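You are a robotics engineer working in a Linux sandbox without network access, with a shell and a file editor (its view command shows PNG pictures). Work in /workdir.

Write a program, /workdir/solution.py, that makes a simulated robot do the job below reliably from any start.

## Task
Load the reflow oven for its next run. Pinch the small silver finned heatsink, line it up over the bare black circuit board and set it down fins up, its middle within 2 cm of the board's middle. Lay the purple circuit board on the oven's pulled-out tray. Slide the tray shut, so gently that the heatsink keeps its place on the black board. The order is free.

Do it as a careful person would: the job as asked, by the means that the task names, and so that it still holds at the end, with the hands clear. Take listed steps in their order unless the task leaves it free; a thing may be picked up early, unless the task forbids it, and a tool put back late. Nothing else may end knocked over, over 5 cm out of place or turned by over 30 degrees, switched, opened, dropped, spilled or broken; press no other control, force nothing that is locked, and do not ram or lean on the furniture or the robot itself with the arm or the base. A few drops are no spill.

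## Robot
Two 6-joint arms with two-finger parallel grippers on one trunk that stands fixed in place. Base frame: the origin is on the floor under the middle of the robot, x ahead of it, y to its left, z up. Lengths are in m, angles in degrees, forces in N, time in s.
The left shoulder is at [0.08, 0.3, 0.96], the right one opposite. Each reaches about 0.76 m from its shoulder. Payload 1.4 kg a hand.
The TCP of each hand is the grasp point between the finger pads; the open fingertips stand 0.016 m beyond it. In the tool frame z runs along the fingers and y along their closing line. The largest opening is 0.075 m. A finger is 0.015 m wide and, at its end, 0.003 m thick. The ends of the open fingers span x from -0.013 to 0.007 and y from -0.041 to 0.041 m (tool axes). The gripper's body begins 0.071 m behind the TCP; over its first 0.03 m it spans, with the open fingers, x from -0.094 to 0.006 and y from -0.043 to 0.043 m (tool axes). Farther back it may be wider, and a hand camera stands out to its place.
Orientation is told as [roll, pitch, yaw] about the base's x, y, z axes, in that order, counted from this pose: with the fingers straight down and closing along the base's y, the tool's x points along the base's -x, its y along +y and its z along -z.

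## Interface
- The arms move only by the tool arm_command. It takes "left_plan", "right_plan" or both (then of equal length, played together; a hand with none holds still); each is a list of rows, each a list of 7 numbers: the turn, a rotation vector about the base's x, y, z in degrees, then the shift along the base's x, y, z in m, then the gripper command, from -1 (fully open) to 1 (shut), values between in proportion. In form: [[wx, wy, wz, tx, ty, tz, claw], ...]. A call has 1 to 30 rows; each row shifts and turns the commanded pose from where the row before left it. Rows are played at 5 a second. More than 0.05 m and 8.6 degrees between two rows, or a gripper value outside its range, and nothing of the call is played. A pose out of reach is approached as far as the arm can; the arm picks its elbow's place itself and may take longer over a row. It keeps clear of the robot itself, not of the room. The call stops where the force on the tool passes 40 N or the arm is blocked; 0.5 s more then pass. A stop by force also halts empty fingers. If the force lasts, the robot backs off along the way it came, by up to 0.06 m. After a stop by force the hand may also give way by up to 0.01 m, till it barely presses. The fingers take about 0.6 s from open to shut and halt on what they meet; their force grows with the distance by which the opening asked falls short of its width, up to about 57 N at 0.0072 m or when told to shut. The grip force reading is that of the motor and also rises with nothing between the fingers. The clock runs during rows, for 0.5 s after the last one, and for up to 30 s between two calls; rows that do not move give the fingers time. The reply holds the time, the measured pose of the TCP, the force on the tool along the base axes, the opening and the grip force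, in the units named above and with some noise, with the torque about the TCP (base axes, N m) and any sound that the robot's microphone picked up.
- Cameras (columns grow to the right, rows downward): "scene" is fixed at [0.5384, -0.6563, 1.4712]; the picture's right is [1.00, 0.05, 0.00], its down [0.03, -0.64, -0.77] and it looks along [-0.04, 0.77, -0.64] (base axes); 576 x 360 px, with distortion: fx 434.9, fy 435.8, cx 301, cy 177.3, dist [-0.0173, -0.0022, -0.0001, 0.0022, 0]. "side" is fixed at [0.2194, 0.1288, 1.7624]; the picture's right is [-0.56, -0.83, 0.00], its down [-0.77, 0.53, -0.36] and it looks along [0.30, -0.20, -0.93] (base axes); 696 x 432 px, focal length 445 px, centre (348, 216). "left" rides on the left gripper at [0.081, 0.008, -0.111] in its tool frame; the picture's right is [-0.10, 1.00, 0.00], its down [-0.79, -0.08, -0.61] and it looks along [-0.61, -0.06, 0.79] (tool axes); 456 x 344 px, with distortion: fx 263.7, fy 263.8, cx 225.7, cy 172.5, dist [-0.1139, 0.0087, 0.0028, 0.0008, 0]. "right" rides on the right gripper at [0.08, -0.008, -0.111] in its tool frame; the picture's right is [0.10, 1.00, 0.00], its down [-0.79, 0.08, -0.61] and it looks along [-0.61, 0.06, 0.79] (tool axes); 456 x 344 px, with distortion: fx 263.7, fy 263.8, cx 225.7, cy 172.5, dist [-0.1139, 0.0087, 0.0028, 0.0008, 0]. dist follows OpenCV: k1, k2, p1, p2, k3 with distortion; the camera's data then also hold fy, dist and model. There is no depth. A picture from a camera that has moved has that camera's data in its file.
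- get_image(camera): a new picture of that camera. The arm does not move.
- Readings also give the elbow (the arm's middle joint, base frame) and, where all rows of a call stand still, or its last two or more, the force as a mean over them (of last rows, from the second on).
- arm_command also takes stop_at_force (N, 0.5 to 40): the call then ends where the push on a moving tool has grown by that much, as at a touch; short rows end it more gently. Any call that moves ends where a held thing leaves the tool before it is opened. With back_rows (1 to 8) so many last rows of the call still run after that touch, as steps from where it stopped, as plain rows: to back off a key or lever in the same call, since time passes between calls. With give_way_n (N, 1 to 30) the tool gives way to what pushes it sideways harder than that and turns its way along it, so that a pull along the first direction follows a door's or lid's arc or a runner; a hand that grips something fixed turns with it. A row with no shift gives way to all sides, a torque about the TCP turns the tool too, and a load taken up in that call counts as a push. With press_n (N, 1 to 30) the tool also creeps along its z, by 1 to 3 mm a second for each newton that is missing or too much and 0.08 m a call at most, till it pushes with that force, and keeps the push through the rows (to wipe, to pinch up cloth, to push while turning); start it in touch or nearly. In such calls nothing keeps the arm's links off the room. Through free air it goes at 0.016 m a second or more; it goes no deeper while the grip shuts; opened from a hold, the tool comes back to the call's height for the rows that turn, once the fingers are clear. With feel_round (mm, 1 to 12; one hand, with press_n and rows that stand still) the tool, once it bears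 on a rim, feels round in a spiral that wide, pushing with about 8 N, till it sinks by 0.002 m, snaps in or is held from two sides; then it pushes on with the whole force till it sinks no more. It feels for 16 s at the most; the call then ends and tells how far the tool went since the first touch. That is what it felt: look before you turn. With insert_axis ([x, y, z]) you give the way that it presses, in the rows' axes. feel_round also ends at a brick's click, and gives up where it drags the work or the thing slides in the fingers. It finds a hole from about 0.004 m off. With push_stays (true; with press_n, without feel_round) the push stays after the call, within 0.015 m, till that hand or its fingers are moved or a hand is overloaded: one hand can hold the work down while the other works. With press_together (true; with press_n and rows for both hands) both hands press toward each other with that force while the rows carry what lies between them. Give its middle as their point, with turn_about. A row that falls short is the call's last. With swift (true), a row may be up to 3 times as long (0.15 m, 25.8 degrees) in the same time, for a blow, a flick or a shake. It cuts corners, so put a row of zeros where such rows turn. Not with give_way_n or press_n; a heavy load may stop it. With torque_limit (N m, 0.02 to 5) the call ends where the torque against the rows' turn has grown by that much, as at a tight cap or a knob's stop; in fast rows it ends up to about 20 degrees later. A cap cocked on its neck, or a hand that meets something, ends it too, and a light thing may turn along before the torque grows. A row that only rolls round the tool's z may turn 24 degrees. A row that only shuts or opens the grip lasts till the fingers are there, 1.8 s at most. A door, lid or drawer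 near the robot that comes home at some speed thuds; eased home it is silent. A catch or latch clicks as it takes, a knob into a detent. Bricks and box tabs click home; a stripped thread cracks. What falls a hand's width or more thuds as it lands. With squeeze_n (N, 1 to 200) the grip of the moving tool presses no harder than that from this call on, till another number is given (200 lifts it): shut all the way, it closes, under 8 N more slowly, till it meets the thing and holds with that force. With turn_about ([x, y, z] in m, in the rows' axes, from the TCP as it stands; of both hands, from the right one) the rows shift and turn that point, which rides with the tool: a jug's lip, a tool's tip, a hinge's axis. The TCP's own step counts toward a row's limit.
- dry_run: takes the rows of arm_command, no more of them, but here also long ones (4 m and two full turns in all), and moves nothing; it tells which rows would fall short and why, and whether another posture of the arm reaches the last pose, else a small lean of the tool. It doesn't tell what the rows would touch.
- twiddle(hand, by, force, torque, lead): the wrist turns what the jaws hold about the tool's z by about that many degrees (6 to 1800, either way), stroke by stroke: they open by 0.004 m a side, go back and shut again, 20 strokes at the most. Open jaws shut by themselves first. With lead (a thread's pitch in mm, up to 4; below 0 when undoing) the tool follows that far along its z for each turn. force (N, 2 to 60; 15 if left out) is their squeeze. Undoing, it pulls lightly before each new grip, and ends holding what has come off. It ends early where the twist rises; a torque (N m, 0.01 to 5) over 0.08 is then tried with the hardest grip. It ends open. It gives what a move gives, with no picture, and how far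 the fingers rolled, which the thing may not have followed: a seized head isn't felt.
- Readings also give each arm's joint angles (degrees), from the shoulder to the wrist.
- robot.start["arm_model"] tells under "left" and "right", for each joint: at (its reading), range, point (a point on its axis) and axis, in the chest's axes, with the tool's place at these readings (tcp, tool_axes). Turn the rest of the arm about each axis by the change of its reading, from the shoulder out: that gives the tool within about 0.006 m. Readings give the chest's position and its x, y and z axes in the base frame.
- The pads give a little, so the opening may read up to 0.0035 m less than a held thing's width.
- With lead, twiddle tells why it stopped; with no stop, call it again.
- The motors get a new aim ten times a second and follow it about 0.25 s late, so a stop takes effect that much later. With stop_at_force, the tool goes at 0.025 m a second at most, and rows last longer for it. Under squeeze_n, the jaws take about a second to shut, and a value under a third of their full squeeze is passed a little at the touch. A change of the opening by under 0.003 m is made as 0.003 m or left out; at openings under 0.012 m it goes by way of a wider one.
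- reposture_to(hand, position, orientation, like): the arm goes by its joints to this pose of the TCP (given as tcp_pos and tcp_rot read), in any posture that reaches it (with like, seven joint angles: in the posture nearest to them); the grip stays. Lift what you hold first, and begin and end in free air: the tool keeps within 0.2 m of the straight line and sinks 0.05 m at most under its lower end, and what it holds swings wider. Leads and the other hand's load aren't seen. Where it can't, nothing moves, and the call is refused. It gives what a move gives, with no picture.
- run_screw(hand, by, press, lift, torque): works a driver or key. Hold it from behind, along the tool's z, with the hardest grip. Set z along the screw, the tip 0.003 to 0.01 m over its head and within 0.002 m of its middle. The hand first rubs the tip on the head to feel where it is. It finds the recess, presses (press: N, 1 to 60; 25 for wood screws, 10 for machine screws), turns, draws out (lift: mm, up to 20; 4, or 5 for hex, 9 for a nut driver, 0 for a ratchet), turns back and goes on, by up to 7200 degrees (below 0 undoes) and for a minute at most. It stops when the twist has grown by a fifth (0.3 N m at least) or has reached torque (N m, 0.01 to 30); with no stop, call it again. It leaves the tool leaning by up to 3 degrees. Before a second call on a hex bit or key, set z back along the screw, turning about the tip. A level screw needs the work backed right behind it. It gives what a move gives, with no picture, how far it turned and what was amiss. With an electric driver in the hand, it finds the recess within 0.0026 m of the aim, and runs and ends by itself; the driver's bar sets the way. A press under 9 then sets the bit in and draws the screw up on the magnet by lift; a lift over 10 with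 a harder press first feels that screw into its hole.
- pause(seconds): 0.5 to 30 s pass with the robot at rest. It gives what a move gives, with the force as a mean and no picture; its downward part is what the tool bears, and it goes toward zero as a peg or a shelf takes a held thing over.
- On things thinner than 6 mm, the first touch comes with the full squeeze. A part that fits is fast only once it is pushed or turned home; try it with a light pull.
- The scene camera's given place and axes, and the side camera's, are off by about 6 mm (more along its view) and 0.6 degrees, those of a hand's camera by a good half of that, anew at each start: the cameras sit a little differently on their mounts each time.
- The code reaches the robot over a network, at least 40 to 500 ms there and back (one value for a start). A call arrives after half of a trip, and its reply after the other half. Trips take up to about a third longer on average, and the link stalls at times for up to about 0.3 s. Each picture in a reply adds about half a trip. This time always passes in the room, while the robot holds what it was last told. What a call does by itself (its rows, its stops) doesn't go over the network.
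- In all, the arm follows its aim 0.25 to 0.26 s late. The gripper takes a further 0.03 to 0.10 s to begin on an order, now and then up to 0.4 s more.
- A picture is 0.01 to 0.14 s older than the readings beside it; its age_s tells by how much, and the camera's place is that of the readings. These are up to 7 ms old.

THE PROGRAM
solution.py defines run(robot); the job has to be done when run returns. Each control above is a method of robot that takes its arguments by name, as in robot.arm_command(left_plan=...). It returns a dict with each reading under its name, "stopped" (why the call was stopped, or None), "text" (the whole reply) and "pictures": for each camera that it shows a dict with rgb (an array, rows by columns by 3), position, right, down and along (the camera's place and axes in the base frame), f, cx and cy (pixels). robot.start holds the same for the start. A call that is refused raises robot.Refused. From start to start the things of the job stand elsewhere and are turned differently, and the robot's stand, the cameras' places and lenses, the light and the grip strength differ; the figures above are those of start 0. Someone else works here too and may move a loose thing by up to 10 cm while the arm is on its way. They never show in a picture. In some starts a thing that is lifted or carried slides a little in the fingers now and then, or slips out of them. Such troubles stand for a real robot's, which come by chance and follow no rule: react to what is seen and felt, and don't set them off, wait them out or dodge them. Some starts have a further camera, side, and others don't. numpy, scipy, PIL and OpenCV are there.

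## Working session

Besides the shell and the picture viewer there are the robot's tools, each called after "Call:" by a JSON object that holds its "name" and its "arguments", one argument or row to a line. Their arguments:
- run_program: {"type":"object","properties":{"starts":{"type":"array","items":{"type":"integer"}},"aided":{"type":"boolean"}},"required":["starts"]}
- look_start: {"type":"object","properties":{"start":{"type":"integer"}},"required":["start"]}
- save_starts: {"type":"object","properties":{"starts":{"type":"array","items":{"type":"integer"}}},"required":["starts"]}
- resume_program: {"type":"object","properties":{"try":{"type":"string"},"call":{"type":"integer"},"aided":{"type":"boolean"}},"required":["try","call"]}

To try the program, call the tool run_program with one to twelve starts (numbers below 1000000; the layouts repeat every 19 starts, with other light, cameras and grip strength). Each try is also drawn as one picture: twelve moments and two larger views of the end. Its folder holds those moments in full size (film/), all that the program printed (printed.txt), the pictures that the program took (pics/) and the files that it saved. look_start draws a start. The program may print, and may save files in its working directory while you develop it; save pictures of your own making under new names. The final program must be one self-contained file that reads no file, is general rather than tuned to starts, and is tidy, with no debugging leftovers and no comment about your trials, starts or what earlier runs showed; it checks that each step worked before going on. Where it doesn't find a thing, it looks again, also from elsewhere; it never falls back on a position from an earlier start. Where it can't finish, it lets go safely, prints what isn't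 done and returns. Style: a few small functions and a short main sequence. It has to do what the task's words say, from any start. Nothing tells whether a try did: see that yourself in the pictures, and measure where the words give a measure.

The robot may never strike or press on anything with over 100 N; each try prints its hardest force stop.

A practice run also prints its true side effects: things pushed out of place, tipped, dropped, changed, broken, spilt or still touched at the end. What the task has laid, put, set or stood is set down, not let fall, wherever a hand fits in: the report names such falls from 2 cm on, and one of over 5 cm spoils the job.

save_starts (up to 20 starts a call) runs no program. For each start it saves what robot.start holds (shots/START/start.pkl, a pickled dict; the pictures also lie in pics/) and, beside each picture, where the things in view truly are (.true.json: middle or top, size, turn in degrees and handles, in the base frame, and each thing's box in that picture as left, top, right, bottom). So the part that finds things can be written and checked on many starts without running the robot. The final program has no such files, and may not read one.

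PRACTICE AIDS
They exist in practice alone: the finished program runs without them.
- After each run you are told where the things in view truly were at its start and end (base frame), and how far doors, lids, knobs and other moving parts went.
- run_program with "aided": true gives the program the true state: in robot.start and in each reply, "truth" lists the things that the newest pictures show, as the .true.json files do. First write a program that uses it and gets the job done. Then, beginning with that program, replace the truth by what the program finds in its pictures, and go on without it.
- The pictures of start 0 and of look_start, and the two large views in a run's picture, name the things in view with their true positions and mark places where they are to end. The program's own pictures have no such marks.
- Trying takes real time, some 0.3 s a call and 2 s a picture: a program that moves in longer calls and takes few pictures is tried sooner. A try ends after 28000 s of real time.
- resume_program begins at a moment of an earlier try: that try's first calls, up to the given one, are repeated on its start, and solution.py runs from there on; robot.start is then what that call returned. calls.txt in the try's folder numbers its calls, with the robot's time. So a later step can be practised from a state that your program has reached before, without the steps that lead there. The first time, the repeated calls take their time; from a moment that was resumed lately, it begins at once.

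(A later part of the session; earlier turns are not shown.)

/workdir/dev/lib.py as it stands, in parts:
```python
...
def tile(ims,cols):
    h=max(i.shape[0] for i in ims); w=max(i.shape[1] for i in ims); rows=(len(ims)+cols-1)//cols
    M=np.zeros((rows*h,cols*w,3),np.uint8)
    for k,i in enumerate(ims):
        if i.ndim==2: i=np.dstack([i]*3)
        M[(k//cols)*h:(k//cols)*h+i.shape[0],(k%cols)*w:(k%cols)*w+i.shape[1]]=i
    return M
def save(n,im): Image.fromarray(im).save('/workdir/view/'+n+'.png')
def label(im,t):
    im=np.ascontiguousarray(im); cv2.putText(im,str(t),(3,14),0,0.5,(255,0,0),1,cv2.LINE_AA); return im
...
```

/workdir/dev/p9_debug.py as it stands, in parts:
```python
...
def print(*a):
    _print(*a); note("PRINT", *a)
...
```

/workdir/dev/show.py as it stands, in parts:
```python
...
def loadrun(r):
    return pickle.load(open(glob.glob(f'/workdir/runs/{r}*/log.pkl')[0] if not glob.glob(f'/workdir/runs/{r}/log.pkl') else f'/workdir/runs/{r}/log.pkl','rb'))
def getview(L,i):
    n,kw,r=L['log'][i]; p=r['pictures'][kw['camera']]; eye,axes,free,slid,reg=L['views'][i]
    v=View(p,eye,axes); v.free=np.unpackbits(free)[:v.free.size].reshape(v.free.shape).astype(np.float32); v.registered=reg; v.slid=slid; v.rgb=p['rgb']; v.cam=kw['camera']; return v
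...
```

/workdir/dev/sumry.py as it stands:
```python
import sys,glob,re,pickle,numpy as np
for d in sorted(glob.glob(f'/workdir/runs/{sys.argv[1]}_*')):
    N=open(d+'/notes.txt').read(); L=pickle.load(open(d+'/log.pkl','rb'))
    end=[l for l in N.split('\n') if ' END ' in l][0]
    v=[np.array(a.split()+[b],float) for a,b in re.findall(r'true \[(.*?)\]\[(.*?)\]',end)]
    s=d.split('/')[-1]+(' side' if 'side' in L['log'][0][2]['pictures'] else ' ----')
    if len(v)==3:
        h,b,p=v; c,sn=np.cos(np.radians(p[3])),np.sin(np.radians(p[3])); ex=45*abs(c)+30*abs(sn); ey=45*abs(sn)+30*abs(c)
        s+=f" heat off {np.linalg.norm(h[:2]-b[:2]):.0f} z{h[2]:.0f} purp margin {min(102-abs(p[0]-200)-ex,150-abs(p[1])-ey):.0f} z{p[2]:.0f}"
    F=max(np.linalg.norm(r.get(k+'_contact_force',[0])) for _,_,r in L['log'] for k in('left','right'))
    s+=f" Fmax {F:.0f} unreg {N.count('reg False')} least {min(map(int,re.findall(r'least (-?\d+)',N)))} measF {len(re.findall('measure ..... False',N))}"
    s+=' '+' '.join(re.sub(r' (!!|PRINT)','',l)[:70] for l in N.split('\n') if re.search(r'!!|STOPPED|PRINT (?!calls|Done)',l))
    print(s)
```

Call:
{"name": "run_program", "arguments": {
  "starts": [38,40,41,43,45,51,53,55,69,87],
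  "aided": true
}}

```text
start 38: the program ran to its end; ended at 365 s after 237 calls; force stops 0; side effects: none; picture: runs/012_start38/film.png
truly, at the start (base frame, m): heatsink middle [0.617, -0.248, 0.861], turned 110.0 degrees; bare bus board middle [0.683, -0.096, 0.887], turned 153.0 degrees; lighting board middle [0.479, 0.145, 0.857], turned -171.0 degrees; reflow oven tray top [0.64, -0.05, 0.886], turned -90.0 degrees; reflow oven drawer middle [0.595, -0.05, 0.899], slid to 0.2 (shut 0.0, open 0.2); stencil printer lid middle [0.653, 0.37, 0.884], turned to -0.0 degrees (shut 0.0, open 100.0); stencil squeegee middle [0.669, 0.44, 0.913], slid to 0.0 (shut 0.0, open 0.14); inspection microscope  switch middle [0.715, -0.362, 0.885], turned to -7.0 degrees (shut -7.0, open 7.0); inspection microscope save button middle [0.705, -0.49, 0.883], slid to -0.0 (shut 0.0, open 0.003); reflow oven power switch middle [0.734, -0.17, 1.022], turned to -7.0 degrees (shut -7.0, open 7.0); reflow oven start button middle [0.736, -0.1, 1.022], slid to -0.0 (shut 0.0, open 0.003); inspection microscope middle [0.8, -0.43, 1.015], turned -90.0 degrees
truly, at the end (base frame, m): heatsink middle [0.881, -0.098, 0.899], turned 140.0 degrees; bare bus board middle [0.883, -0.096, 0.887], turned 153.0 degrees; lighting board middle [0.825, 0.023, 0.893], turned -135.0 degrees; reflow oven drawer middle [0.795, -0.05, 0.899], slid to 0.0 (shut 0.0, open 0.2); stencil printer lid middle [0.653, 0.37, 0.884], turned to -0.0 degrees (shut 0.0, open 100.0); stencil squeegee middle [0.669, 0.44, 0.913], slid to 0.0 (shut 0.0, open 0.14)
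truly, parts that move: reflow oven drawer slides from 0 (shut) to 200 (open) mm: 200 at the start, -0 to 200 on the way, 0 at the end; stencil printer lid turns from 0 (shut) to 100 (open) degrees: -0 at the start, -0 to -0 on the way, -0 at the end; stencil squeegee slides from 0 (shut) to 140 (open) mm: 0 at the start, 0 to 0 on the way, 0 at the end; inspection microscope  switch turns from -7 (shut) to 7 (open) degrees: -7 at the start, -7 to -7 on the way, -7 at the end; inspection microscope save button slides from 0 (shut) to 3 (open) mm: -0 at the start, -0 to -0 on the way, -0 at the end; reflow oven power switch turns from -7 (shut) to 7 (open) degrees: -7 at the start, -7 to -7 on the way, -7 at the end; reflow oven start button slides from 0 (shut) to 3 (open) mm: -0 at the start, -0 to -0 on the way, -0 at the end; microscope head slides from 0 (shut) to 30 (open) mm: 0 at the start, 0 to 0 on the way, 0 at the end
Looking again: the heatsink is not where it seemed to be.
Done: the tray is loaded and shut.
calls 238 cpu 32

start 40: the program ran to its end; ended at 503 s after 316 calls; force stops 0; side effects: none; picture: runs/012_start40/film.png
truly, at the start (base frame, m): heatsink middle [0.584, -0.181, 0.861], turned 63.0 degrees; bare bus board middle [0.609, 0.025, 0.887], turned 119.0 degrees; lighting board middle [0.437, 0.262, 0.857], turned 112.0 degrees; reflow oven tray top [0.59, 0.0, 0.886], turned -90.0 degrees; reflow oven drawer middle [0.545, 0.0, 0.899], slid to 0.2 (shut 0.0, open 0.2); stencil printer lid middle [0.603, 0.42, 0.884], turned to -0.0 degrees (shut 0.0, open 100.0); inspection microscope  switch middle [0.665, -0.312, 0.885], turned to -7.0 degrees (shut -7.0, open 7.0); stencil squeegee middle [0.619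, 0.49, 0.913], slid to 0.0 (shut 0.0, open 0.14); reflow oven power switch middle [0.684, -0.12, 1.022], turned to -7.0 degrees (shut -7.0, open 7.0); inspection microscope middle [0.75, -0.38, 1.015], turned -90.0 degrees; reflow oven start button middle [0.686, -0.05, 1.022], slid to -0.0 (shut 0.0, open 0.003); microscope head middle [0.762, -0.38, 1.072], slid to 0.0 (shut 0.0, open 0.03)
truly, at the end (base frame, m): heatsink middle [0.818, 0.029, 0.899], turned 60.0 degrees; bare bus board middle [0.809, 0.025, 0.887], turned 119.0 degrees; lighting board middle [0.749, 0.1, 0.893], turned -166.0 degrees; reflow oven drawer middle [0.745, 0.0, 0.899], slid to 0.0 (shut 0.0, open 0.2); stencil printer lid middle [0.603, 0.42, 0.884], turned to -0.0 degrees (shut 0.0, open 100.0); stencil squeegee middle [0.619, 0.49, 0.913], slid to 0.0 (shut 0.0, open 0.14); inspection microscope  switch middle [0.665, -0.312, 0.885], turned to -7.0 degrees (shut -7.0, open 7.0); crimper lever middle [0.553, -0.65, 1.033], turned to -38.0 degrees (shut -38.0, open 2.0); inspection microscope save button middle [0.655, -0.44, 0.883], slid to -0.0 (shut 0.0, open 0.003)
truly, parts that move: reflow oven drawer slides from 0 (shut) to 200 (open) mm: 200 at the start, -0 to 200 on the way, 0 at the end; stencil printer lid turns from 0 (shut) to 100 (open) degrees: -0 at the start, -0 to -0 on the way, -0 at the end; inspection microscope  switch turns from -7 (shut) to 7 (open) degrees: -7 at the start, -7 to -7 on the way, -7 at the end; stencil squeegee slides from 0 (shut) to 140 (open) mm: 0 at the start, 0 to 0 on the way, 0 at the end; reflow oven power switch turns from -7 (shut) to 7 (open) degrees: -7 at the start, -7 to -7 on the way, -7 at the end; reflow oven start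 button slides from 0 (shut) to 3 (open) mm: -0 at the start, -0 to -0 on the way, -0 at the end; microscope head slides from 0 (shut) to 30 (open) mm: 0 at the start, 0 to 0 on the way, 0 at the end; crimper lever turns from -38 (shut) to 2 (open) degrees: -38 at the start, -38 to -38 on the way, -38 at the end
Looking again: the right arm was stopped: stopped in row 2 (right hand): the held thing left the tool; the commanded pose is now the measured one.
While putting it back: the heatsink slipped out of the fingers.
Looking again: the left arm was stopped: stopped in row 3 (left hand): the held thing left the tool; the commanded pose is now the measured one.
While putting it back: the purple board slipped out of the fingers.
Done: the tray is loaded and shut.
calls 317 cpu 44

start 41: the program ran to its end; ended at 484 s after 294 calls; force stops 0; side effects: none; picture: runs/012_start41/film.png
truly, at the start (base frame, m): heatsink middle [0.455, -0.339, 0.861], turned 133.0 degrees; bare bus board middle [0.577, 0.017, 0.887], turned 112.0 degrees; lighting board middle [0.433, 0.238, 0.857], turned -47.0 degrees; reflow oven tray top [0.59, 0.0, 0.886], turned -90.0 degrees; reflow oven drawer middle [0.545, 0.0, 0.899], slid to 0.2 (shut 0.0, open 0.2); stencil printer lid middle [0.603, 0.42, 0.884], turned to -0.0 degrees (shut 0.0, open 100.0); stencil squeegee middle [0.619, 0.49, 0.913], slid to 0.0 (shut 0.0, open 0.14); crimper lever middle [0.553, -0.65, 1.033], turned to -38.0 degrees (shut -38.0, open 2.0); inspection microscope save button middle [0.655, -0.44, 0.883], slid to -0.0 (shut 0.0, open 0.003); inspection microscope  switch middle [0.665, -0.312, 0.885], turned to -7.0 degrees (shut -7.0, open 7.0); silicone mat middle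 [0.52, -0.93, 0.852], turned -90.0 degrees
truly, at the end (base frame, m): heatsink middle [0.791, 0.018, 0.899], turned -109.0 degrees; bare bus board middle [0.777, 0.017, 0.887], turned 112.0 degrees; lighting board middle [0.76, -0.09, 0.893], turned -172.0 degrees; reflow oven drawer middle [0.745, 0.0, 0.899], slid to 0.0 (shut 0.0, open 0.2); stencil printer lid middle [0.603, 0.42, 0.884], turned to -0.0 degrees (shut 0.0, open 100.0); stencil squeegee middle [0.619, 0.49, 0.913], slid to 0.0 (shut 0.0, open 0.14); inspection microscope  switch middle [0.665, -0.312, 0.885], turned to -7.0 degrees (shut -7.0, open 7.0); inspection microscope save button middle [0.655, -0.44, 0.883], slid to -0.0 (shut 0.0, open 0.003); crimper lever middle [0.553, -0.65, 1.033], turned to -38.0 degrees (shut -38.0, open 2.0)
truly, parts that move: reflow oven drawer slides from 0 (shut) to 200 (open) mm: 200 at the start, -0 to 200 on the way, 0 at the end; stencil printer lid turns from 0 (shut) to 100 (open) degrees: -0 at the start, -0 to -0 on the way, -0 at the end; stencil squeegee slides from 0 (shut) to 140 (open) mm: 0 at the start, 0 to 0 on the way, 0 at the end; crimper lever turns from -38 (shut) to 2 (open) degrees: -38 at the start, -38 to -38 on the way, -38 at the end; inspection microscope save button slides from 0 (shut) to 3 (open) mm: -0 at the start, -0 to -0 on the way, -0 at the end; inspection microscope  switch turns from -7 (shut) to 7 (open) degrees: -7 at the start, -7 to -7 on the way, -7 at the end; reflow oven start button slides from 0 (shut) to 3 (open) mm: -0 at the start, -0 to -0 on the way, -0 at the end; reflow oven power switch turns from -7 (shut) to 7 (open) degrees: -7 at the start, -7 to -7 on the way, -7 at the end
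Done: the tray is loaded and shut.
calls 295 cpu 35

start 43: the program ran to its end; ended at 303 s after 195 calls; force stops 0; side effects: none; picture: runs/012_start43/film.png
truly, at the start (base frame, m): heatsink middle [0.594, -0.4, 0.861], turned -85.0 degrees; bare bus board middle [0.633, -0.056, 0.887], turned 158.0 degrees; lighting board middle [0.568, 0.14, 0.857], turned -139.0 degrees; reflow oven tray top [0.59, -0.05, 0.886], turned -90.0 degrees; reflow oven drawer middle [0.545, -0.05, 0.899], slid to 0.2 (shut 0.0, open 0.2); stencil printer lid middle [0.603, 0.37, 0.884], turned to -0.0 degrees (shut 0.0, open 100.0); stencil squeegee middle [0.619, 0.44, 0.913], slid to 0.0 (shut 0.0, open 0.14); inspection microscope save button middle [0.655, -0.49, 0.883], slid to -0.0 (shut 0.0, open 0.003); inspection microscope  switch middle [0.665, -0.362, 0.885], turned to -7.0 degrees (shut -7.0, open 7.0); encoder board middle [0.53, 0.71, 0.857], turned -90.0 degrees
truly, at the end (base frame, m): heatsink middle [0.832, -0.054, 0.899], turned -32.0 degrees; bare bus board middle [0.833, -0.056, 0.887], turned 158.0 degrees; lighting board middle [0.765, 0.03, 0.893], turned -133.0 degrees; reflow oven drawer middle [0.745, -0.05, 0.899], slid to 0.0 (shut 0.0, open 0.2); stencil printer lid middle [0.603, 0.37, 0.884], turned to -0.0 degrees (shut 0.0, open 100.0); stencil squeegee middle [0.619, 0.44, 0.913], slid to 0.0 (shut 0.0, open 0.14); inspection microscope  switch middle [0.665, -0.362, 0.885], turned to -7.0 degrees (shut -7.0, open 7.0); reflow oven power switch middle [0.684, -0.17, 1.022], turned to -7.0 degrees (shut -7.0, open 7.0)
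truly, parts that move: reflow oven drawer slides from 0 (shut) to 200 (open) mm: 200 at the start, -0 to 200 on the way, 0 at the end; stencil printer lid turns from 0 (shut) to 100 (open) degrees: -0 at the start, -0 to -0 on the way, -0 at the end; stencil squeegee slides from 0 (shut) to 140 (open) mm: 0 at the start, 0 to 0 on the way, 0 at the end; inspection microscope save button slides from 0 (shut) to 3 (open) mm: -0 at the start, -0 to -0 on the way, -0 at the end; inspection microscope  switch turns from -7 (shut) to 7 (open) degrees: -7 at the start, -7 to -7 on the way, -7 at the end; reflow oven power switch turns from -7 (shut) to 7 (open) degrees: -7 at the start, -7 to -7 on the way, -7 at the end; reflow oven start button slides from 0 (shut) to 3 (open) mm: -0 at the start, -0 to -0 on the way, -0 at the end; crimper lever turns from -38 (shut) to 2 (open) degrees: -38 at the start, -38 to -38 on the way, -38 at the end
Done: the tray is loaded and shut.
calls 196 cpu 23

start 45: the program ran to its end; ended at 315 s after 195 calls; force stops 0; side effects: none; picture: runs/012_start45/film.png
truly, at the start (base frame, m): heatsink middle [0.45, -0.327, 0.861], turned 17.0 degrees; bare bus board middle [0.559, 0.056, 0.887], turned -3.0 degrees; lighting board middle [0.46, 0.316, 0.857], turned -91.0 degrees; reflow oven tray top [0.59, 0.05, 0.886], turned -90.0 degrees; reflow oven drawer middle [0.545, 0.05, 0.899], slid to 0.2 (shut 0.0, open 0.2); stencil printer lid middle [0.603, 0.47, 0.884], turned to -0.0 degrees (shut 0.0, open 100.0); stencil squeegee middle [0.619, 0.54, 0.913], slid to 0.0 (shut 0.0, open 0.14); crimper lever middle [0.553, -0.6, 1.033], turned to -38.0 degrees (shut -38.0, open 2.0); inspection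 microscope save button middle [0.655, -0.39, 0.883], slid to -0.0 (shut 0.0, open 0.003); inspection microscope  switch middle [0.665, -0.262, 0.885], turned to -7.0 degrees (shut -7.0, open 7.0)
truly, at the end (base frame, m): heatsink middle [0.757, 0.06, 0.899], turned 16.0 degrees; bare bus board middle [0.759, 0.056, 0.887], turned -3.0 degrees; reflow oven drawer middle [0.745, 0.05, 0.899], slid to 0.0 (shut 0.0, open 0.2); crimper lever middle [0.553, -0.6, 1.033], turned to -38.0 degrees (shut -38.0, open 2.0); stencil printer lid middle [0.603, 0.47, 0.884], turned to -0.0 degrees (shut 0.0, open 100.0); inspection microscope save button middle [0.655, -0.39, 0.883], slid to -0.0 (shut 0.0, open 0.003); inspection microscope  switch middle [0.665, -0.262, 0.885], turned to -7.0 degrees (shut -7.0, open 7.0); stencil squeegee middle [0.619, 0.54, 0.913], slid to 0.0 (shut 0.0, open 0.14)
truly, parts that move: reflow oven drawer slides from 0 (shut) to 200 (open) mm: 200 at the start, -0 to 200 on the way, 0 at the end; stencil printer lid turns from 0 (shut) to 100 (open) degrees: -0 at the start, -0 to -0 on the way, -0 at the end; stencil squeegee slides from 0 (shut) to 140 (open) mm: 0 at the start, 0 to 0 on the way, 0 at the end; crimper lever turns from -38 (shut) to 2 (open) degrees: -38 at the start, -38 to -38 on the way, -38 at the end; inspection microscope save button slides from 0 (shut) to 3 (open) mm: -0 at the start, -0 to -0 on the way, -0 at the end; inspection microscope  switch turns from -7 (shut) to 7 (open) degrees: -7 at the start, -7 to -7 on the way, -7 at the end; reflow oven start button slides from 0 (shut) to 3 (open) mm: -0 at the start, -0 to -0 on the way, -0 at the end; reflow oven power switch turns from -7 (shut) to 7 (open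) degrees: -7 at the start, -7 to -7 on the way, -7 at the end
Done: the tray is loaded and shut.
calls 196 cpu 23

start 51: the program ran to its end; ended at 1024 s after 549 calls; force stops 0; side effects: none; picture: runs/012_start51/film.png
truly, at the start (base frame, m): heatsink middle [0.513, -0.324, 0.861], turned -30.0 degrees; bare bus board middle [0.677, 0.024, 0.887], turned -117.0 degrees; lighting board middle [0.604, 0.242, 0.857], turned -59.0 degrees; reflow oven tray top [0.64, 0.05, 0.886], turned -90.0 degrees; reflow oven drawer middle [0.595, 0.05, 0.899], slid to 0.2 (shut 0.0, open 0.2); stencil printer lid middle [0.653, 0.47, 0.884], turned to -0.0 degrees (shut 0.0, open 100.0); stencil squeegee middle [0.669, 0.54, 0.913], slid to 0.0 (shut 0.0, open 0.14); inspection microscope save button middle [0.705, -0.39, 0.883], slid to -0.0 (shut 0.0, open 0.003); silicone mat middle [0.57, -0.88, 0.852], turned -90.0 degrees
truly, at the end (base frame, m): heatsink middle [0.513, -0.324, 0.861], turned -30.0 degrees; bare bus board middle [0.677, 0.024, 0.887], turned -117.0 degrees; lighting board middle [0.599, 0.178, 0.857], turned -58.0 degrees; reflow oven tray top [0.64, 0.05, 0.886], turned -90.0 degrees; reflow oven drawer middle [0.595, 0.05, 0.899], slid to 0.2 (shut 0.0, open 0.2); crimper lever middle [0.603, -0.6, 1.033], turned to -38.0 degrees (shut -38.0, open 2.0); stencil printer lid middle [0.653, 0.47, 0.884], turned to -0.0 degrees (shut 0.0, open 100.0)
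truly, parts that move: reflow oven drawer slides from 0 (shut) to 200 (open) mm: 200 at the start, 200 to 200 on the way, 200 at the end; stencil printer lid turns from 0 (shut) to 100 (open) degrees: -0 at the start, -0 to -0 on the way, -0 at the end; stencil squeegee slides from 0 (shut) to 140 (open) mm: 0 at the start, 0 to 0 on the way, 0 at the end; inspection microscope save button slides from 0 (shut) to 3 (open) mm: -0 at the start, -0 to -0 on the way, -0 at the end; crimper lever turns from -38 (shut) to 2 (open) degrees: -38 at the start, -38 to -38 on the way, -38 at the end; reflow oven start button slides from 0 (shut) to 3 (open) mm: -0 at the start, -0 to -0 on the way, -0 at the end; reflow oven power switch turns from -7 (shut) to 7 (open) degrees: -7 at the start, -7 to -7 on the way, -7 at the end; inspection microscope  switch turns from -7 (shut) to 7 (open) degrees: -7 at the start, -7 to -7 on the way, -7 at the end
Looking again: the purple board is not where it seemed to be.
Looking again: no hand can get at the purple board.
Looking again: no hand can get at the purple board.
Looking again: no hand can get at the purple board.
Looking again: no hand can get at the purple board.
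Looking again: no hand can get at the purple board.
Looking again: no hand can get at the purple board.
Looking again: the purple board is not where it seemed to be.
Looking again: the purple board is not where it seemed to be.
Looking again: no hand can get at the purple board.
Looking again: no hand can get at the purple board.
Looking again: no hand can get at the purple board.
Looking again: no hand can get at the purple board.
Looking again: no hand can get at the purple board.
Not done: the purple board is not in place; the heatsink is not in place; the tray is not shut.
calls 550 cpu 234

start 53: the program ran to its end; ended at 313 s after 214 calls; force stops 0; side effects: none; picture: runs/012_start53/film.png
truly, at the start (base frame, m): heatsink middle [0.486, -0.289, 0.861], turned 70.0 degrees; bare bus board middle [0.622, 0.044, 0.887], turned -78.0 degrees; lighting board middle [0.424, 0.201, 0.857], turned 62.0 degrees; reflow oven tray top [0.59, 0.05, 0.886], turned -90.0 degrees; reflow oven drawer middle [0.545, 0.05, 0.899], slid to 0.2 (shut 0.0, open 0.2); stencil printer lid middle [0.603, 0.47, 0.884], turned to -0.0 degrees (shut 0.0, open 100.0); stencil squeegee middle [0.619, 0.54, 0.913], slid to 0.0 (shut 0.0, open 0.14); crimper lever middle [0.553, -0.6, 1.033], turned to -38.0 degrees (shut -38.0, open 2.0); inspection microscope save button middle [0.655, -0.39, 0.883], slid to -0.0 (shut 0.0, open 0.003); reflow oven start button middle [0.686, 0.0, 1.022], slid to -0.0 (shut 0.0, open 0.003); inspection microscope  switch middle [0.665, -0.262, 0.885], turned to -7.0 degrees (shut -7.0, open 7.0)
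truly, at the end (base frame, m): heatsink middle [0.824, 0.045, 0.899], turned 59.0 degrees; bare bus board middle [0.822, 0.044, 0.887], turned -78.0 degrees; lighting board middle [0.777, 0.146, 0.893], turned 1.0 degrees; reflow oven drawer middle [0.745, 0.05, 0.899], slid to 0.0 (shut 0.0, open 0.2); stencil printer lid middle [0.603, 0.47, 0.884], turned to -0.0 degrees (shut 0.0, open 100.0); stencil squeegee middle [0.619, 0.54, 0.913], slid to 0.0 (shut 0.0, open 0.14); crimper lever middle [0.553, -0.6, 1.033], turned to -38.0 degrees (shut -38.0, open 2.0); inspection microscope save button middle [0.655, -0.39, 0.883], slid to -0.0 (shut 0.0, open 0.003); inspection microscope  switch middle [0.665, -0.262, 0.885], turned to -7.0 degrees (shut -7.0, open 7.0)
truly, parts that move: reflow oven drawer slides from 0 (shut) to 200 (open) mm: 200 at the start, -0 to 200 on the way, 0 at the end; stencil printer lid turns from 0 (shut) to 100 (open) degrees: -0 at the start, -0 to -0 on the way, -0 at the end; stencil squeegee slides from 0 (shut) to 140 (open) mm: 0 at the start, 0 to 0 on the way, 0 at the end; crimper lever turns from -38 (shut) to 2 (open) degrees: -38 at the start, -38 to -38 on the way, -38 at the end; inspection microscope save button slides from 0 (shut) to 3 (open) mm: -0 at the start, -0 to -0 on the way, -0 at the end; reflow oven start button slides from 0 (shut) to 3 (open) mm: -0 at the start, -0 to -0 on the way, -0 at the end; inspection microscope  switch turns from -7 (shut) to 7 (open) degrees: -7 at the start, -7 to -7 on the way, -7 at the end; reflow oven power switch turns from -7 (shut) to 7 (open) degrees: -7 at the start, -7 to -7 on the way, -7 at the end
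Done: the tray is loaded and shut.
calls 215 cpu 34

start 55: the program ran to its end; ended at 271 s after 199 calls; force stops 0; side effects: none; picture: runs/012_start55/film.png
truly, at the start (base frame, m): heatsink middle [0.37, -0.155, 0.861], turned -123.0 degrees; bare bus board middle [0.556, 0.098, 0.887], turned 11.0 degrees; lighting board middle [0.448, 0.368, 0.857], turned -113.0 degrees; reflow oven tray top [0.54, 0.15, 0.886], turned -90.0 degrees; reflow oven drawer middle [0.495, 0.15, 0.899], slid to 0.2 (shut 0.0, open 0.2); inspection microscope save button middle [0.605, -0.29, 0.883], slid to -0.0 (shut 0.0, open 0.003); inspection microscope  switch middle [0.615, -0.162, 0.885], turned to -7.0 degrees (shut -7.0, open 7.0); crimper lever middle [0.503, -0.5, 1.033], turned to -38.0 degrees (shut -38.0, open 2.0); inspection microscope middle [0.7, -0.23, 1.015], turned -90.0 degrees; stencil printer lid middle [0.553, 0.57, 0.884], turned to -0.0 degrees (shut 0.0, open 100.0); microscope head middle [0.712, -0.23, 1.072], slid to 0.0 (shut 0.0, open 0.03); reflow oven start button middle [0.636, 0.1, 1.022], slid to -0.0 (shut 0.0, open 0.003); microscope focus dial middle [0.8, -0.258, 0.99], turned to 0.1 degrees (shut 0.0, open 180.0); reflow oven power switch middle [0.634, 0.03, 1.022], turned to -7.0 degrees (shut -7.0, open 7.0)
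truly, at the end (base frame, m): heatsink middle [0.761, 0.1, 0.899], turned -122.0 degrees; bare bus board middle [0.756, 0.098, 0.887], turned 11.0 degrees; lighting board middle [0.706, 0.213, 0.893], turned -99.0 degrees; reflow oven drawer middle [0.695, 0.15, 0.899], slid to 0.0 (shut 0.0, open 0.2); crimper lever middle [0.503, -0.5, 1.033], turned to -38.0 degrees (shut -38.0, open 2.0); inspection microscope save button middle [0.605, -0.29, 0.883], slid to -0.0 (shut 0.0, open 0.003); stencil printer lid middle [0.553, 0.57, 0.884], turned to -0.0 degrees (shut 0.0, open 100.0); inspection microscope  switch middle [0.615, -0.162, 0.885], turned to -7.0 degrees (shut -7.0, open 7.0); reflow oven start button middle [0.636, 0.1, 1.022], slid to -0.0 (shut 0.0, open 0.003); microscope head middle [0.712, -0.23, 1.072], slid to 0.0 (shut 0.0, open 0.03)
truly, parts that move: reflow oven drawer slides from 0 (shut) to 200 (open) mm: 200 at the start, -0 to 200 on the way, 0 at the end; inspection microscope save button slides from 0 (shut) to 3 (open) mm: -0 at the start, -0 to -0 on the way, -0 at the end; inspection microscope  switch turns from -7 (shut) to 7 (open) degrees: -7 at the start, -7 to -7 on the way, -7 at the end; crimper lever turns from -38 (shut) to 2 (open) degrees: -38 at the start, -38 to -38 on the way, -38 at the end; stencil printer lid turns from 0 (shut) to 100 (open) degrees: -0 at the start, -0 to -0 on the way, -0 at the end; microscope head slides from 0 (shut) to 30 (open) mm: 0 at the start, 0 to 0 on the way, 0 at the end; reflow oven start button slides from 0 (shut) to 3 (open) mm: -0 at the start, -0 to -0 on the way, -0 at the end; microscope focus dial turns from 0 (shut) to 180 (open) degrees: 0.1 at the start, 0.1 to 0.1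 on the way, 0.1 at the end
Done: the tray is loaded and shut.
calls 200 cpu 27

start 69: the program ran to its end; ended at 309 s after 196 calls; force stops 0; side effects: none; picture: runs/012_start69/film.png
truly, at the start (base frame, m): heatsink middle [0.458, -0.236, 0.861], turned -23.0 degrees; bare bus board middle [0.636, -0.014, 0.887], turned 101.0 degrees; lighting board middle [0.57, 0.345, 0.857], turned -48.0 degrees; reflow oven tray top [0.59, 0.1, 0.886], turned -90.0 degrees; reflow oven drawer middle [0.545, 0.1, 0.899], slid to 0.2 (shut 0.0, open 0.2); inspection microscope save button middle [0.655, -0.34, 0.883], slid to -0.0 (shut 0.0, open 0.003); inspection microscope  switch middle [0.665, -0.212, 0.885], turned to -7.0 degrees (shut -7.0, open 7.0); crimper lever middle [0.553, -0.55, 1.033], turned to -38.0 degrees (shut -38.0, open 2.0); stencil printer lid middle [0.603, 0.52, 0.884], turned to -0.0 degrees (shut 0.0, open 100.0); inspection microscope middle [0.75, -0.28, 1.015], turned -90.0 degrees; microscope head middle [0.762, -0.28, 1.072], slid to 0.0 (shut 0.0, open 0.03); reflow oven power switch middle [0.684, -0.02, 1.022], turned to -7.0 degrees (shut -7.0, open 7.0); stencil squeegee middle [0.619, 0.59, 0.913], slid to 0.0 (shut 0.0, open 0.14)
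truly, at the end (base frame, m): heatsink middle [0.834, -0.01, 0.899], turned 28.0 degrees; bare bus board middle [0.834, -0.009, 0.887], turned 98.0 degrees; lighting board middle [0.789, 0.161, 0.893], turned -81.0 degrees; reflow oven drawer middle [0.745, 0.1, 0.899], slid to 0.0 (shut 0.0, open 0.2); crimper lever middle [0.553, -0.55, 1.033], turned to -38.0 degrees (shut -38.0, open 2.0); inspection microscope save button middle [0.655, -0.34, 0.883], slid to -0.0 (shut 0.0, open 0.003); stencil printer lid middle [0.603, 0.52, 0.884], turned to -0.0 degrees (shut 0.0, open 100.0); inspection microscope  switch middle [0.665, -0.212, 0.885], turned to -7.0 degrees (shut -7.0, open 7.0)
truly, parts that move: reflow oven drawer slides from 0 (shut) to 200 (open) mm: 200 at the start, -0 to 200 on the way, 0 at the end; inspection microscope save button slides from 0 (shut) to 3 (open) mm: -0 at the start, -0 to -0 on the way, -0 at the end; inspection microscope  switch turns from -7 (shut) to 7 (open) degrees: -7 at the start, -7 to -7 on the way, -7 at the end; crimper lever turns from -38 (shut) to 2 (open) degrees: -38 at the start, -38 to -38 on the way, -38 at the end; stencil printer lid turns from 0 (shut) to 100 (open) degrees: -0 at the start, -0 to -0 on the way, -0 at the end; microscope head slides from 0 (shut) to 30 (open) mm: 0 at the start, 0 to 0 on the way, 0 at the end; reflow oven power switch turns from -7 (shut) to 7 (open) degrees: -7 at the start, -7 to -7 on the way, -7 at the end; stencil squeegee slides from 0 (shut) to 140 (open) mm: 0 at the start, 0 to 0 on the way, 0 at the end
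Done: the tray is loaded and shut.
calls 197 cpu 28

start 87: the program ran to its end; ended at 278 s after 186 calls; force stops 0; side effects: none; picture: runs/012_start87/film.png
truly, at the start (base frame, m): heatsink middle [0.549, -0.414, 0.861], turned 106.0 degrees; bare bus board middle [0.625, -0.15, 0.887], turned -168.0 degrees; lighting board middle [0.608, 0.201, 0.857], turned 154.0 degrees; reflow oven tray top [0.64, -0.05, 0.886], turned -90.0 degrees; reflow oven drawer middle [0.595, -0.05, 0.899], slid to 0.2 (shut 0.0, open 0.2); stencil printer lid middle [0.653, 0.37, 0.884], turned to -0.0 degrees (shut 0.0, open 100.0); stencil squeegee middle [0.669, 0.44, 0.913], slid to 0.0 (shut 0.0, open 0.14); crimper lever middle [0.603, -0.7, 1.033], turned to -38.0 degrees (shut -38.0, open 2.0); inspection microscope save button middle [0.705, -0.49, 0.883], slid to -0.0 (shut 0.0, open 0.003)
truly, at the end (base frame, m): heatsink middle [0.829, -0.15, 0.899], turned 98.0 degrees; bare bus board middle [0.825, -0.15, 0.887], turned -168.0 degrees; lighting board middle [0.864, 0.026, 0.893], turned 124.0 degrees; reflow oven drawer middle [0.795, -0.05, 0.899], slid to 0.0 (shut 0.0, open 0.2); stencil printer lid middle [0.653, 0.37, 0.884], turned to -0.0 degrees (shut 0.0, open 100.0); stencil squeegee middle [0.669, 0.44, 0.913], slid to 0.0 (shut 0.0, open 0.14)
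truly, parts that move: reflow oven drawer slides from 0 (shut) to 200 (open) mm: 200 at the start, -0 to 200 on the way, 0 at the end; stencil printer lid turns from 0 (shut) to 100 (open) degrees: -0 at the start, -0 to -0 on the way, -0 at the end; stencil squeegee slides from 0 (shut) to 140 (open) mm: 0 at the start, 0 to 0 on the way, 0 at the end; crimper lever turns from -38 (shut) to 2 (open) degrees: -38 at the start, -38 to -38 on the way, -38 at the end; inspection microscope save button slides from 0 (shut) to 3 (open) mm: -0 at the start, -0 to -0 on the way, -0 at the end; inspection microscope  switch turns from -7 (shut) to 7 (open) degrees: -7 at the start, -7 to -7 on the way, -7 at the end; reflow oven start button slides from 0 (shut) to 3 (open) mm: -0 at the start, -0 to -0 on the way, -0 at the end; reflow oven power switch turns from -7 (shut) to 7 (open) degrees: -7 at the start, -7 to -7 on the way, -7 at the end
Done: the tray is loaded and shut.
calls 187 cpu 23
```

```bash
cd /workdir/dev; python sumry.py 012 | cut -c1-150; cd ../runs; echo; grep -E "plan|lift|lower|STOPPED|!!|measure|search (purp|heat)" 012_start40/notes.txt | cut -c1-175 | head -60
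```

```text
012_start38 ---- heat off 3 z899 purp margin 24 z893 Fmax 25 unreg 0 least 6 measF 3 [106] Looking again: the heatsink is not where it seemed to be.
012_start40 ---- heat off 10 z899 purp margin 10 z893 Fmax 25 unreg 0 least 3 measF 1 [130] STOPPED stopped in row 2 (right hand): the held thing left
012_start41 ---- heat off 14 z899 purp margin 23 z893 Fmax 24 unreg 0 least 9 measF 4 [71] left hand out of reach, approached as far as the arm can ro
012_start43 ---- heat off 2 z899 purp margin 17 z893 Fmax 25 unreg 0 least 13 measF 1 
012_start45 ---- heat off 4 z899 purp margin 24 z893 Fmax 28 unreg 0 least 14 measF 2 [77] left hand out of reach, approached as far as the arm can ro
012_start51 ---- heat off 385 z861 purp margin -188 z857 Fmax 14 unreg 0 least 10 measF 154 [18] Looking again: the purple board is not where it seeme
012_start53 ---- heat off 2 z899 purp margin 23 z893 Fmax 28 unreg 0 least 12 measF 2 
012_start55 ---- heat off 5 z899 purp margin 31 z893 Fmax 18 unreg 0 least 17 measF 2 
012_start69 ---- heat off 1 z899 purp margin 40 z893 Fmax 22 unreg 0 least 29 measF 3 
012_start87 ---- heat off 4 z899 purp margin 20 z893 Fmax 24 unreg 0 least 20 measF 2 

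[14]   search purpl 3 views [-150  263  850][111] q0.68 next0.27 true [-153  262  857][112]
[14]   search heats 3 views [ 24   9 888][19] q0.53 next0.32 true [  -6 -181  861][63]
[14]   search heats 3 views [  -6 -182  850][63] q0.92 next0.56 true [  -6 -181  861][63]
[14] plan left purple board free head 180 [-12.524   0.007  20.946   0.094  -0.04    0.108   2.425   4.624   3.648   0.468] cost 2.46 gaps 16 14
[18]   measure purpl True q0.92 dep44 d21 moved [1 3 2] [-2.6  0.9] [-152  262  850][111] true [-153  262  857][112]
[22]   measure purpl True q0.90 dep48 d18 moved [1 1 0] [-2.   0.9] [-152  262  850][111] true [-153  262  857][112]
[31] lower left [-173  261  871][-81  21   0] off [0 0 2][0 0 0]
[37] lift [-175  261  918][-82  21  -1] [-152  262  850][111] true [-150  260  900][98]
[65]   measure black False q0.00 [ 19  24 886][119] true [ 19  25 887][119]
[77] lower left [-44  86 908][ 2 26  2] off [-9  2  6][ 0 -2  0]
[90]   search purpl 3 views [-57  98 886][-165] q0.38 next0.34 true [-53 107 893][-177]
[96]   search purpl 1 views [-50 107 886][-178] q0.55 next0.33 true [-53 107 893][-177]
[96]   measure purpl True q0.75 dep41 d22 moved [ 1 -1 -3] [-0.7  0.5] [-51 107 886][-178] true [-53 107 893][-177]
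[96]   search heats 3 views [ 24   8 888][19] q0.53 next0.51 true [  -6 -181  861][63]
[96]   search heats 3 views [  -6 -182  850][63] q0.93 next0.43 true [  -6 -181  861][63]
[96] plan right heatsink base head 0 [ 3.803  0.01  46.656  0.    -0.001 -0.    62.051  2.341 -3.002  0.558] cost 1.62 gaps 16 15
[106]   measure heats True q0.96 dep34 d23 moved [ 0  0 -1] [ 0.2 -0. ] [  -6 -181  850][63] true [  -6 -181  861][63]
[111]   measure heats True q0.85 dep20 d17 moved [ 0  0 -1] [ 0.6 -0.4] [  -6 -180  850][62] true [  -6 -181  861][63]
[123] lower right [ -14 -197  873][66 47  0] off [ 0  0 -2][0 0 0]
[130] STOPPED stopped in row 2 (right hand): the held thing left the tool; the commanded pose is now the measured one
[130] PRINT Looking again: the right arm was stopped: stopped in row 2 (right hand): the held thing left the tool; the commanded pose is now the measured one.
[144]   search purpl 3 views [-57  98 886][-164] q0.37 next0.35 true [-53 107 893][-177]
[148]   search purpl 1 views [-51 106 886][-178] q0.61 next0.29 true [-53 107 893][-177]
[148]   measure purpl True q0.83 dep38 d24 moved [ 0 -1 -2] [-0.1 -0.5] [-51 106 886][-177] true [-53 107 893][-177]
[148]   search heats 3 views [ 24   9 888][18] q0.58 next0.51 true [ -15 -207  861][68]
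[148]   search heats 3 views [ -14 -209  850][69] q0.90 next0.42 true [ -15 -207  861][68]
[148] plan left purple board free head 90 [ 11.865   0.004  46.347   0.274  -0.04    0.095 -67.837   2.588  -1.077   0.676] cost 2.36 gaps 12 11
[151]   measure purpl True q0.87 dep37 d23 moved [ 1 -4 -5] [0.7 0.1] [-52 107 886][-177] true [-53 107 893][-177]
[156]   measure purpl True q0.71 dep24 d18 moved [ 2  0 -2] [-0.1  0. ] [-54 107 886][-177] true [-53 107 893][-177]
[168] lower left [-20 122 905][-75  46   0] off [-2 -2  1][ 0  0 -1]
[172] STOPPED stopped in row 3 (left hand): the held thing left the tool; the commanded pose is now the measured one
[172] PRINT Looking again: the left arm was stopped: stopped in row 3 (left hand): the held thing left the tool; the commanded pose is now the measured one.
[187]   search purpl 3 views [-39  96 886][-176] q0.38 next0.34 true [-41 100 893][-166]
[191]   search purpl 1 views [-39 100 886][-168] q0.57 next0.30 true [-41 100 893][-166]
[191]   measure purpl True q0.83 dep38 d24 moved [ 1 -1 -3] [-0.3  0.1] [-39 100 886][-167] true [-41 100 893][-166]
[191]   search heats 3 views [ 24   9 888][18] q0.59 next0.42 true [ -15 -207  861][68]
[191]   search heats 3 views [ -14 -208  850][69] q0.90 next0.42 true [ -15 -207  861][68]
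[191] plan right heatsink base head 0 [-2.464  0.003 46.385  0.401  0.002  0.001 57.288  4.001 -2.985  0.213] cost 1.60 gaps 16 12
[198]   measure heats True q0.96 dep35 d22 moved [ 1  0 -3] [-0.2 -0.4] [ -15 -208  850][68] true [ -15 -207  861][68]
[202]   measure heats True q0.82 dep20 d17 moved [ 1  1 -2] [ 0.2 -0.4] [ -15 -208  850][68] true [ -15 -207  861][68]
[213] lower right [ -20 -218  873][65 46  0] off [-1 -1 -3][0 0 0]
[220] lift [ -23 -218  912][65 46  1] [ -15 -208  850][68] true [ -13 -208  903][65]
[228]   measure black True q1.00 dep35 d23 moved [ 5  3 -8] [-0.3  2.2] [ 18  25 886][118] true [ 19  25 887][119]
[234]   measure black True q0.99 dep23 d18 moved [ 1  0 -4] [ 0.1 -0.2] [ 18  25 886][118] true [ 19  25 887][119]
[244] lower right [ 12  16 910][59 49 -2] off [3 2 0][0 1 0]
[261]   search purpl 3 views [-39  96 886][-175] q0.38 next0.32 true [-41 100 893][-166]
[265]   search purpl 1 views [-38  99 886][-167] q0.59 next0.31 true [-41 100 893][-166]
[265]   measure purpl True q0.86 dep38 d23 moved [ 1 -1 -4] [ 0.  -0.2] [-40 100 886][-166] true [-41 100 893][-166]
[265]   search heats 3 views [ 27  27 888][56] q0.56 next0.42 true [ 28  29 899][60]
[265]   search heats 3 views [-58 318 850][-180] q0.42 next0.34 true [ 28  29 899][60]
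[270]   search heats 1 views [ 32  24 888][57] q0.55 next0.26 true [ 28  29 899][60]
[270]   measure heats True q0.95 dep31 d24 moved [ 1 -1 -4] [ 0.1 -0.7] [ 29  28 888][59] true [ 28  29 899][60]
```

```bash
cd /workdir/runs; grep -E "plan|lift|lower|STOPPED|!!|measure" 012_start41/notes.txt | cut -c1-175 | sed -n 8,40p; echo; grep -E "plan|lift|lower|STOPPED|!!|measure|creep right" 012_start69/notes.txt | cut -c1-175 | tail -16;  echo; grep -E "plan|measure|search purp" 012_start51/notes.txt | cut -c1-175 | head -14; cd ../dev; python - <<'E'
from show import *
L=loadrun('012_start51'); idx=[i for i,(n,kw,r) in enumerate(L['log']) if n=='get_image' and i in L['views']][:12]; print([(i,L['log'][i][1]['camera']) for i in idx])
ims=[lib.label(cv2.resize(getview(L,i).rgb,None,fx=1.3,fy=1.3,interpolation=cv2.INTER_CUBIC),str(i)) for i in (idx[3],idx[6],idx[7],idx[8])]
lib.save('a',lib.tile(ims,2))
E
```

```text
[75] !! left hand out of reach, approached as far as the arm can row 2 (row 2: the arm is stretched; short by 0.01 m and 0.0 degrees)
[75] lower left [  1 -64 905][-70  47   2] off [ 2 -1 12][0 2 1]
[78] !! left hand out of reach, approached as far as the arm can row 1 (row 1: the arm is stretched; short by 0.005 m and 0.0 degrees)
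[80] !! left hand out of reach, approached as far as the arm can row 2 (row 2: the arm is stretched; short by 0.006 m and 0.0 degrees)
[82] !! left hand out of reach, approached as far as the arm can row 1 (row 1: the arm is stretched; short by 0.005 m and 0.0 degrees)
[99] plan right purple board free head 180 [-5.218  0.001 27.392  0.181 -0.027 -0.094  0.524  0.618 -0.428  0.645] cost 1.37 gaps 15 15
[103]   measure purpl True q0.84 dep33 d24 moved [ 0  0 -2] [-0.3 -1.3] [-43 -75 886][-158] true [-43 -76 893][-157]
[109]   measure purpl False q0.00 [-43 -75 886][-158] true [-43 -76 893][-157]
[110] plan right purple board free head 180 [-2.949  0.001 27.685  0.238 -0.028 -0.094  0.738  0.139  1.681  0.529] cost 1.37 gaps 16 15
[118]   measure purpl True q0.84 dep34 d23 moved [ 0  1 -3] [-0.2 -0.9] [-43 -75 886][-158] true [-43 -76 893][-157]
[124]   measure purpl False q0.00 [-43 -75 886][-158] true [-43 -76 893][-157]
[139] lower right [-36 -96 907][19 28  0] off [1 0 3][0 1 0]
[145] lift [ -31 -106  958][19 28  0] [-38 -85 886][-158] true [-38 -86 940][-161]
[150]   measure black False q0.00 [-14  18 886][113] true [-13  17 887][112]
[161] lower right [ -29 -113  907][ 8 28  0] off [1 0 2][0 0 0]
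[172] plan right heatsink base head 180 [ 0.572  0.006 46.545  0.386  0.001 -0.001 75.75   2.246 -1.529  0.762] cost 1.77 gaps 16 14
[176]   measure heats True q1.00 dep38 d20 moved [ 0  1 -2] [0.4 0.6] [-133 -340  850][134] true [-135 -339  861][133]
[180]   measure heats False q0.59 [-133 -340  850][134] true [-135 -339  861][133]
[181] plan right heatsink base head 180 [ 1.934  0.006 37.399  0.81  -0.    -0.001 11.132  1.32   2.256  0.415] cost 1.73 gaps 17 12
[184]   measure heats True q1.00 dep41 d20 moved [ 1  1 -3] [0.1 1.2] [-133 -340  850][133] true [-135 -339  861][133]
[189]   measure heats True q0.83 dep25 d19 moved [ 1 -1 -1] [ 0.8 -0. ] [-133 -340  850][133] true [-135 -339  861][133]
[196] lower right [-142 -331  874][-45  37   0] off [ 3  0 -1][0 0 0]
[202] lift [-145 -330  916][-44  37  -1] [-133 -340  850][133] true [-141 -339  904][135]
[206]   measure black True q0.95 dep27 d26 moved [ 0  1 -2] [-0.1 -1.2] [-14  18 886][112] true [-13  17 887][112]
[211]   measure black True q0.97 dep24 d19 moved [ 0  0 -2] [-0.4 -0.7] [-14  19 886][112] true [-13  17 887][112]
[224] lower right [-15   2 911][70 47 -3] off [3 2 6][0 1 0]
[244]   measure heats True q1.00 dep33 d23 moved [ 1 -1 -3] [-0.4 -1.4] [  1  17 888][-109] true [  1  18 899][-109]

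[83]   measure heats False q0.38 [-129 -333  850][156] true [-132 -336  861][-23]
[84] plan right heatsink base head 180 [ 0.903  0.009 48.591  0.284 -0.    -0.001 31.592  2.467 -0.501  0.555] cost 1.10 gaps 16 15
[87]   measure heats True q1.00 dep39 d20 moved [ 1  1 -2] [-0.  1.] [-129 -334  850][156] true [-132 -336  861][-23]
[92]   measure heats False q0.43 [-129 -334  850][156] true [-132 -336  861][-23]
[99] creep right (0, 0, -1) off [ 0  1 -1][0 0 0] wound 0
[100] creep right (0, 0, -1) off [1 0 0][0 0 0] wound 0
[100] lower right [-144 -327  873][-23  49   0] off [ 1  0 -1][0 0 0]
[104] creep right (0, 0, 1) off [-3 -1  2][ 0 -1 -1] wound 0
[106] lift [-145 -328  919][-23  48  -1] [-129 -334  850][156] true [-134 -335  907][-23]
[113]   measure black True q0.92 dep31 d23 moved [ 1  0 -2] [-0.5  1. ] [  46 -114  886][101] true [  46 -114  887][101]
[116]   measure black True q0.89 dep24 d21 moved [ 1  0 -1] [0.2 1.5] [  46 -114  886][101] true [  46 -114  887][101]
[125] creep right (0, 0, -1) off [1 0 1][0 0 0] wound 0
[129] creep right (0, 0, -1) off [ 3  1 13][0 1 0] wound 7
[130] lower right [  31 -123  910][32 50  0] off [ 3  1 -1][0 1 0]
[134] creep right (0, 0, 1) off [-1  0  0][ 0 -1  0] wound 0
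[148]   measure heats True q0.90 dep28 d24 moved [ 1 -1 -3] [0.  0.1] [  47 -114  888][-150] true [  46 -115  899][31]

[14]   search purpl 3 views [-33 190 850][-59] q0.58 next0.27 true [-36 192 857][-59]
[14] plan left purple board free head 90 [-6.329  0.001 21.87   0.213 -0.028  0.074 -7.002  4.157 -2.125  0.435] cost 1.34 gaps 15 14
[18]   measure purpl False q0.36 [-33 190 850][-59] true [-41 128 857][-58]
[28]   measure purpl False q0.28 [-33 190 850][-59] true [-41 128 857][-58]
[28]   measure purpl False q0.47 [-84 143 886][75] true [-41 128 857][-58]
[28]   measure purpl False q0.00 [-42 136 850][-45] true [-41 128 857][-58]
[32]   measure purpl False q0.37 [-33 190 850][-59] true [-41 128 857][-58]
[32]   measure purpl False q0.33 [-70 186 850][-168] true [-41 128 857][-58]
[32]   measure purpl False q0.36 [-48 142 850][7] true [-41 128 857][-58]
[37]   measure purpl False q0.00 [-32 139 850][-10] true [-41 128 857][-58]
[37]   measure purpl False q0.64 [ 41 -31 886][-118] true [-41 128 857][-58]
[37]   measure purpl False q0.29 [ 14  16 886][62] true [-41 128 857][-58]
[41]   measure purpl False q0.00 [-38 134 850][-39] true [-41 128 857][-58]
[41]   measure purpl False q0.00 [ 68 -17 886][82] true [-41 128 857][-58]
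[(11, 'left'), (12, 'right'), (13, 'scene'), (17, 'left'), (21, 'left'), (22, 'right'), (23, 'scene'), (27, 'left'), (31, 'left'), (36, 'left'), (40, 'left'), (44, 'left')]
```

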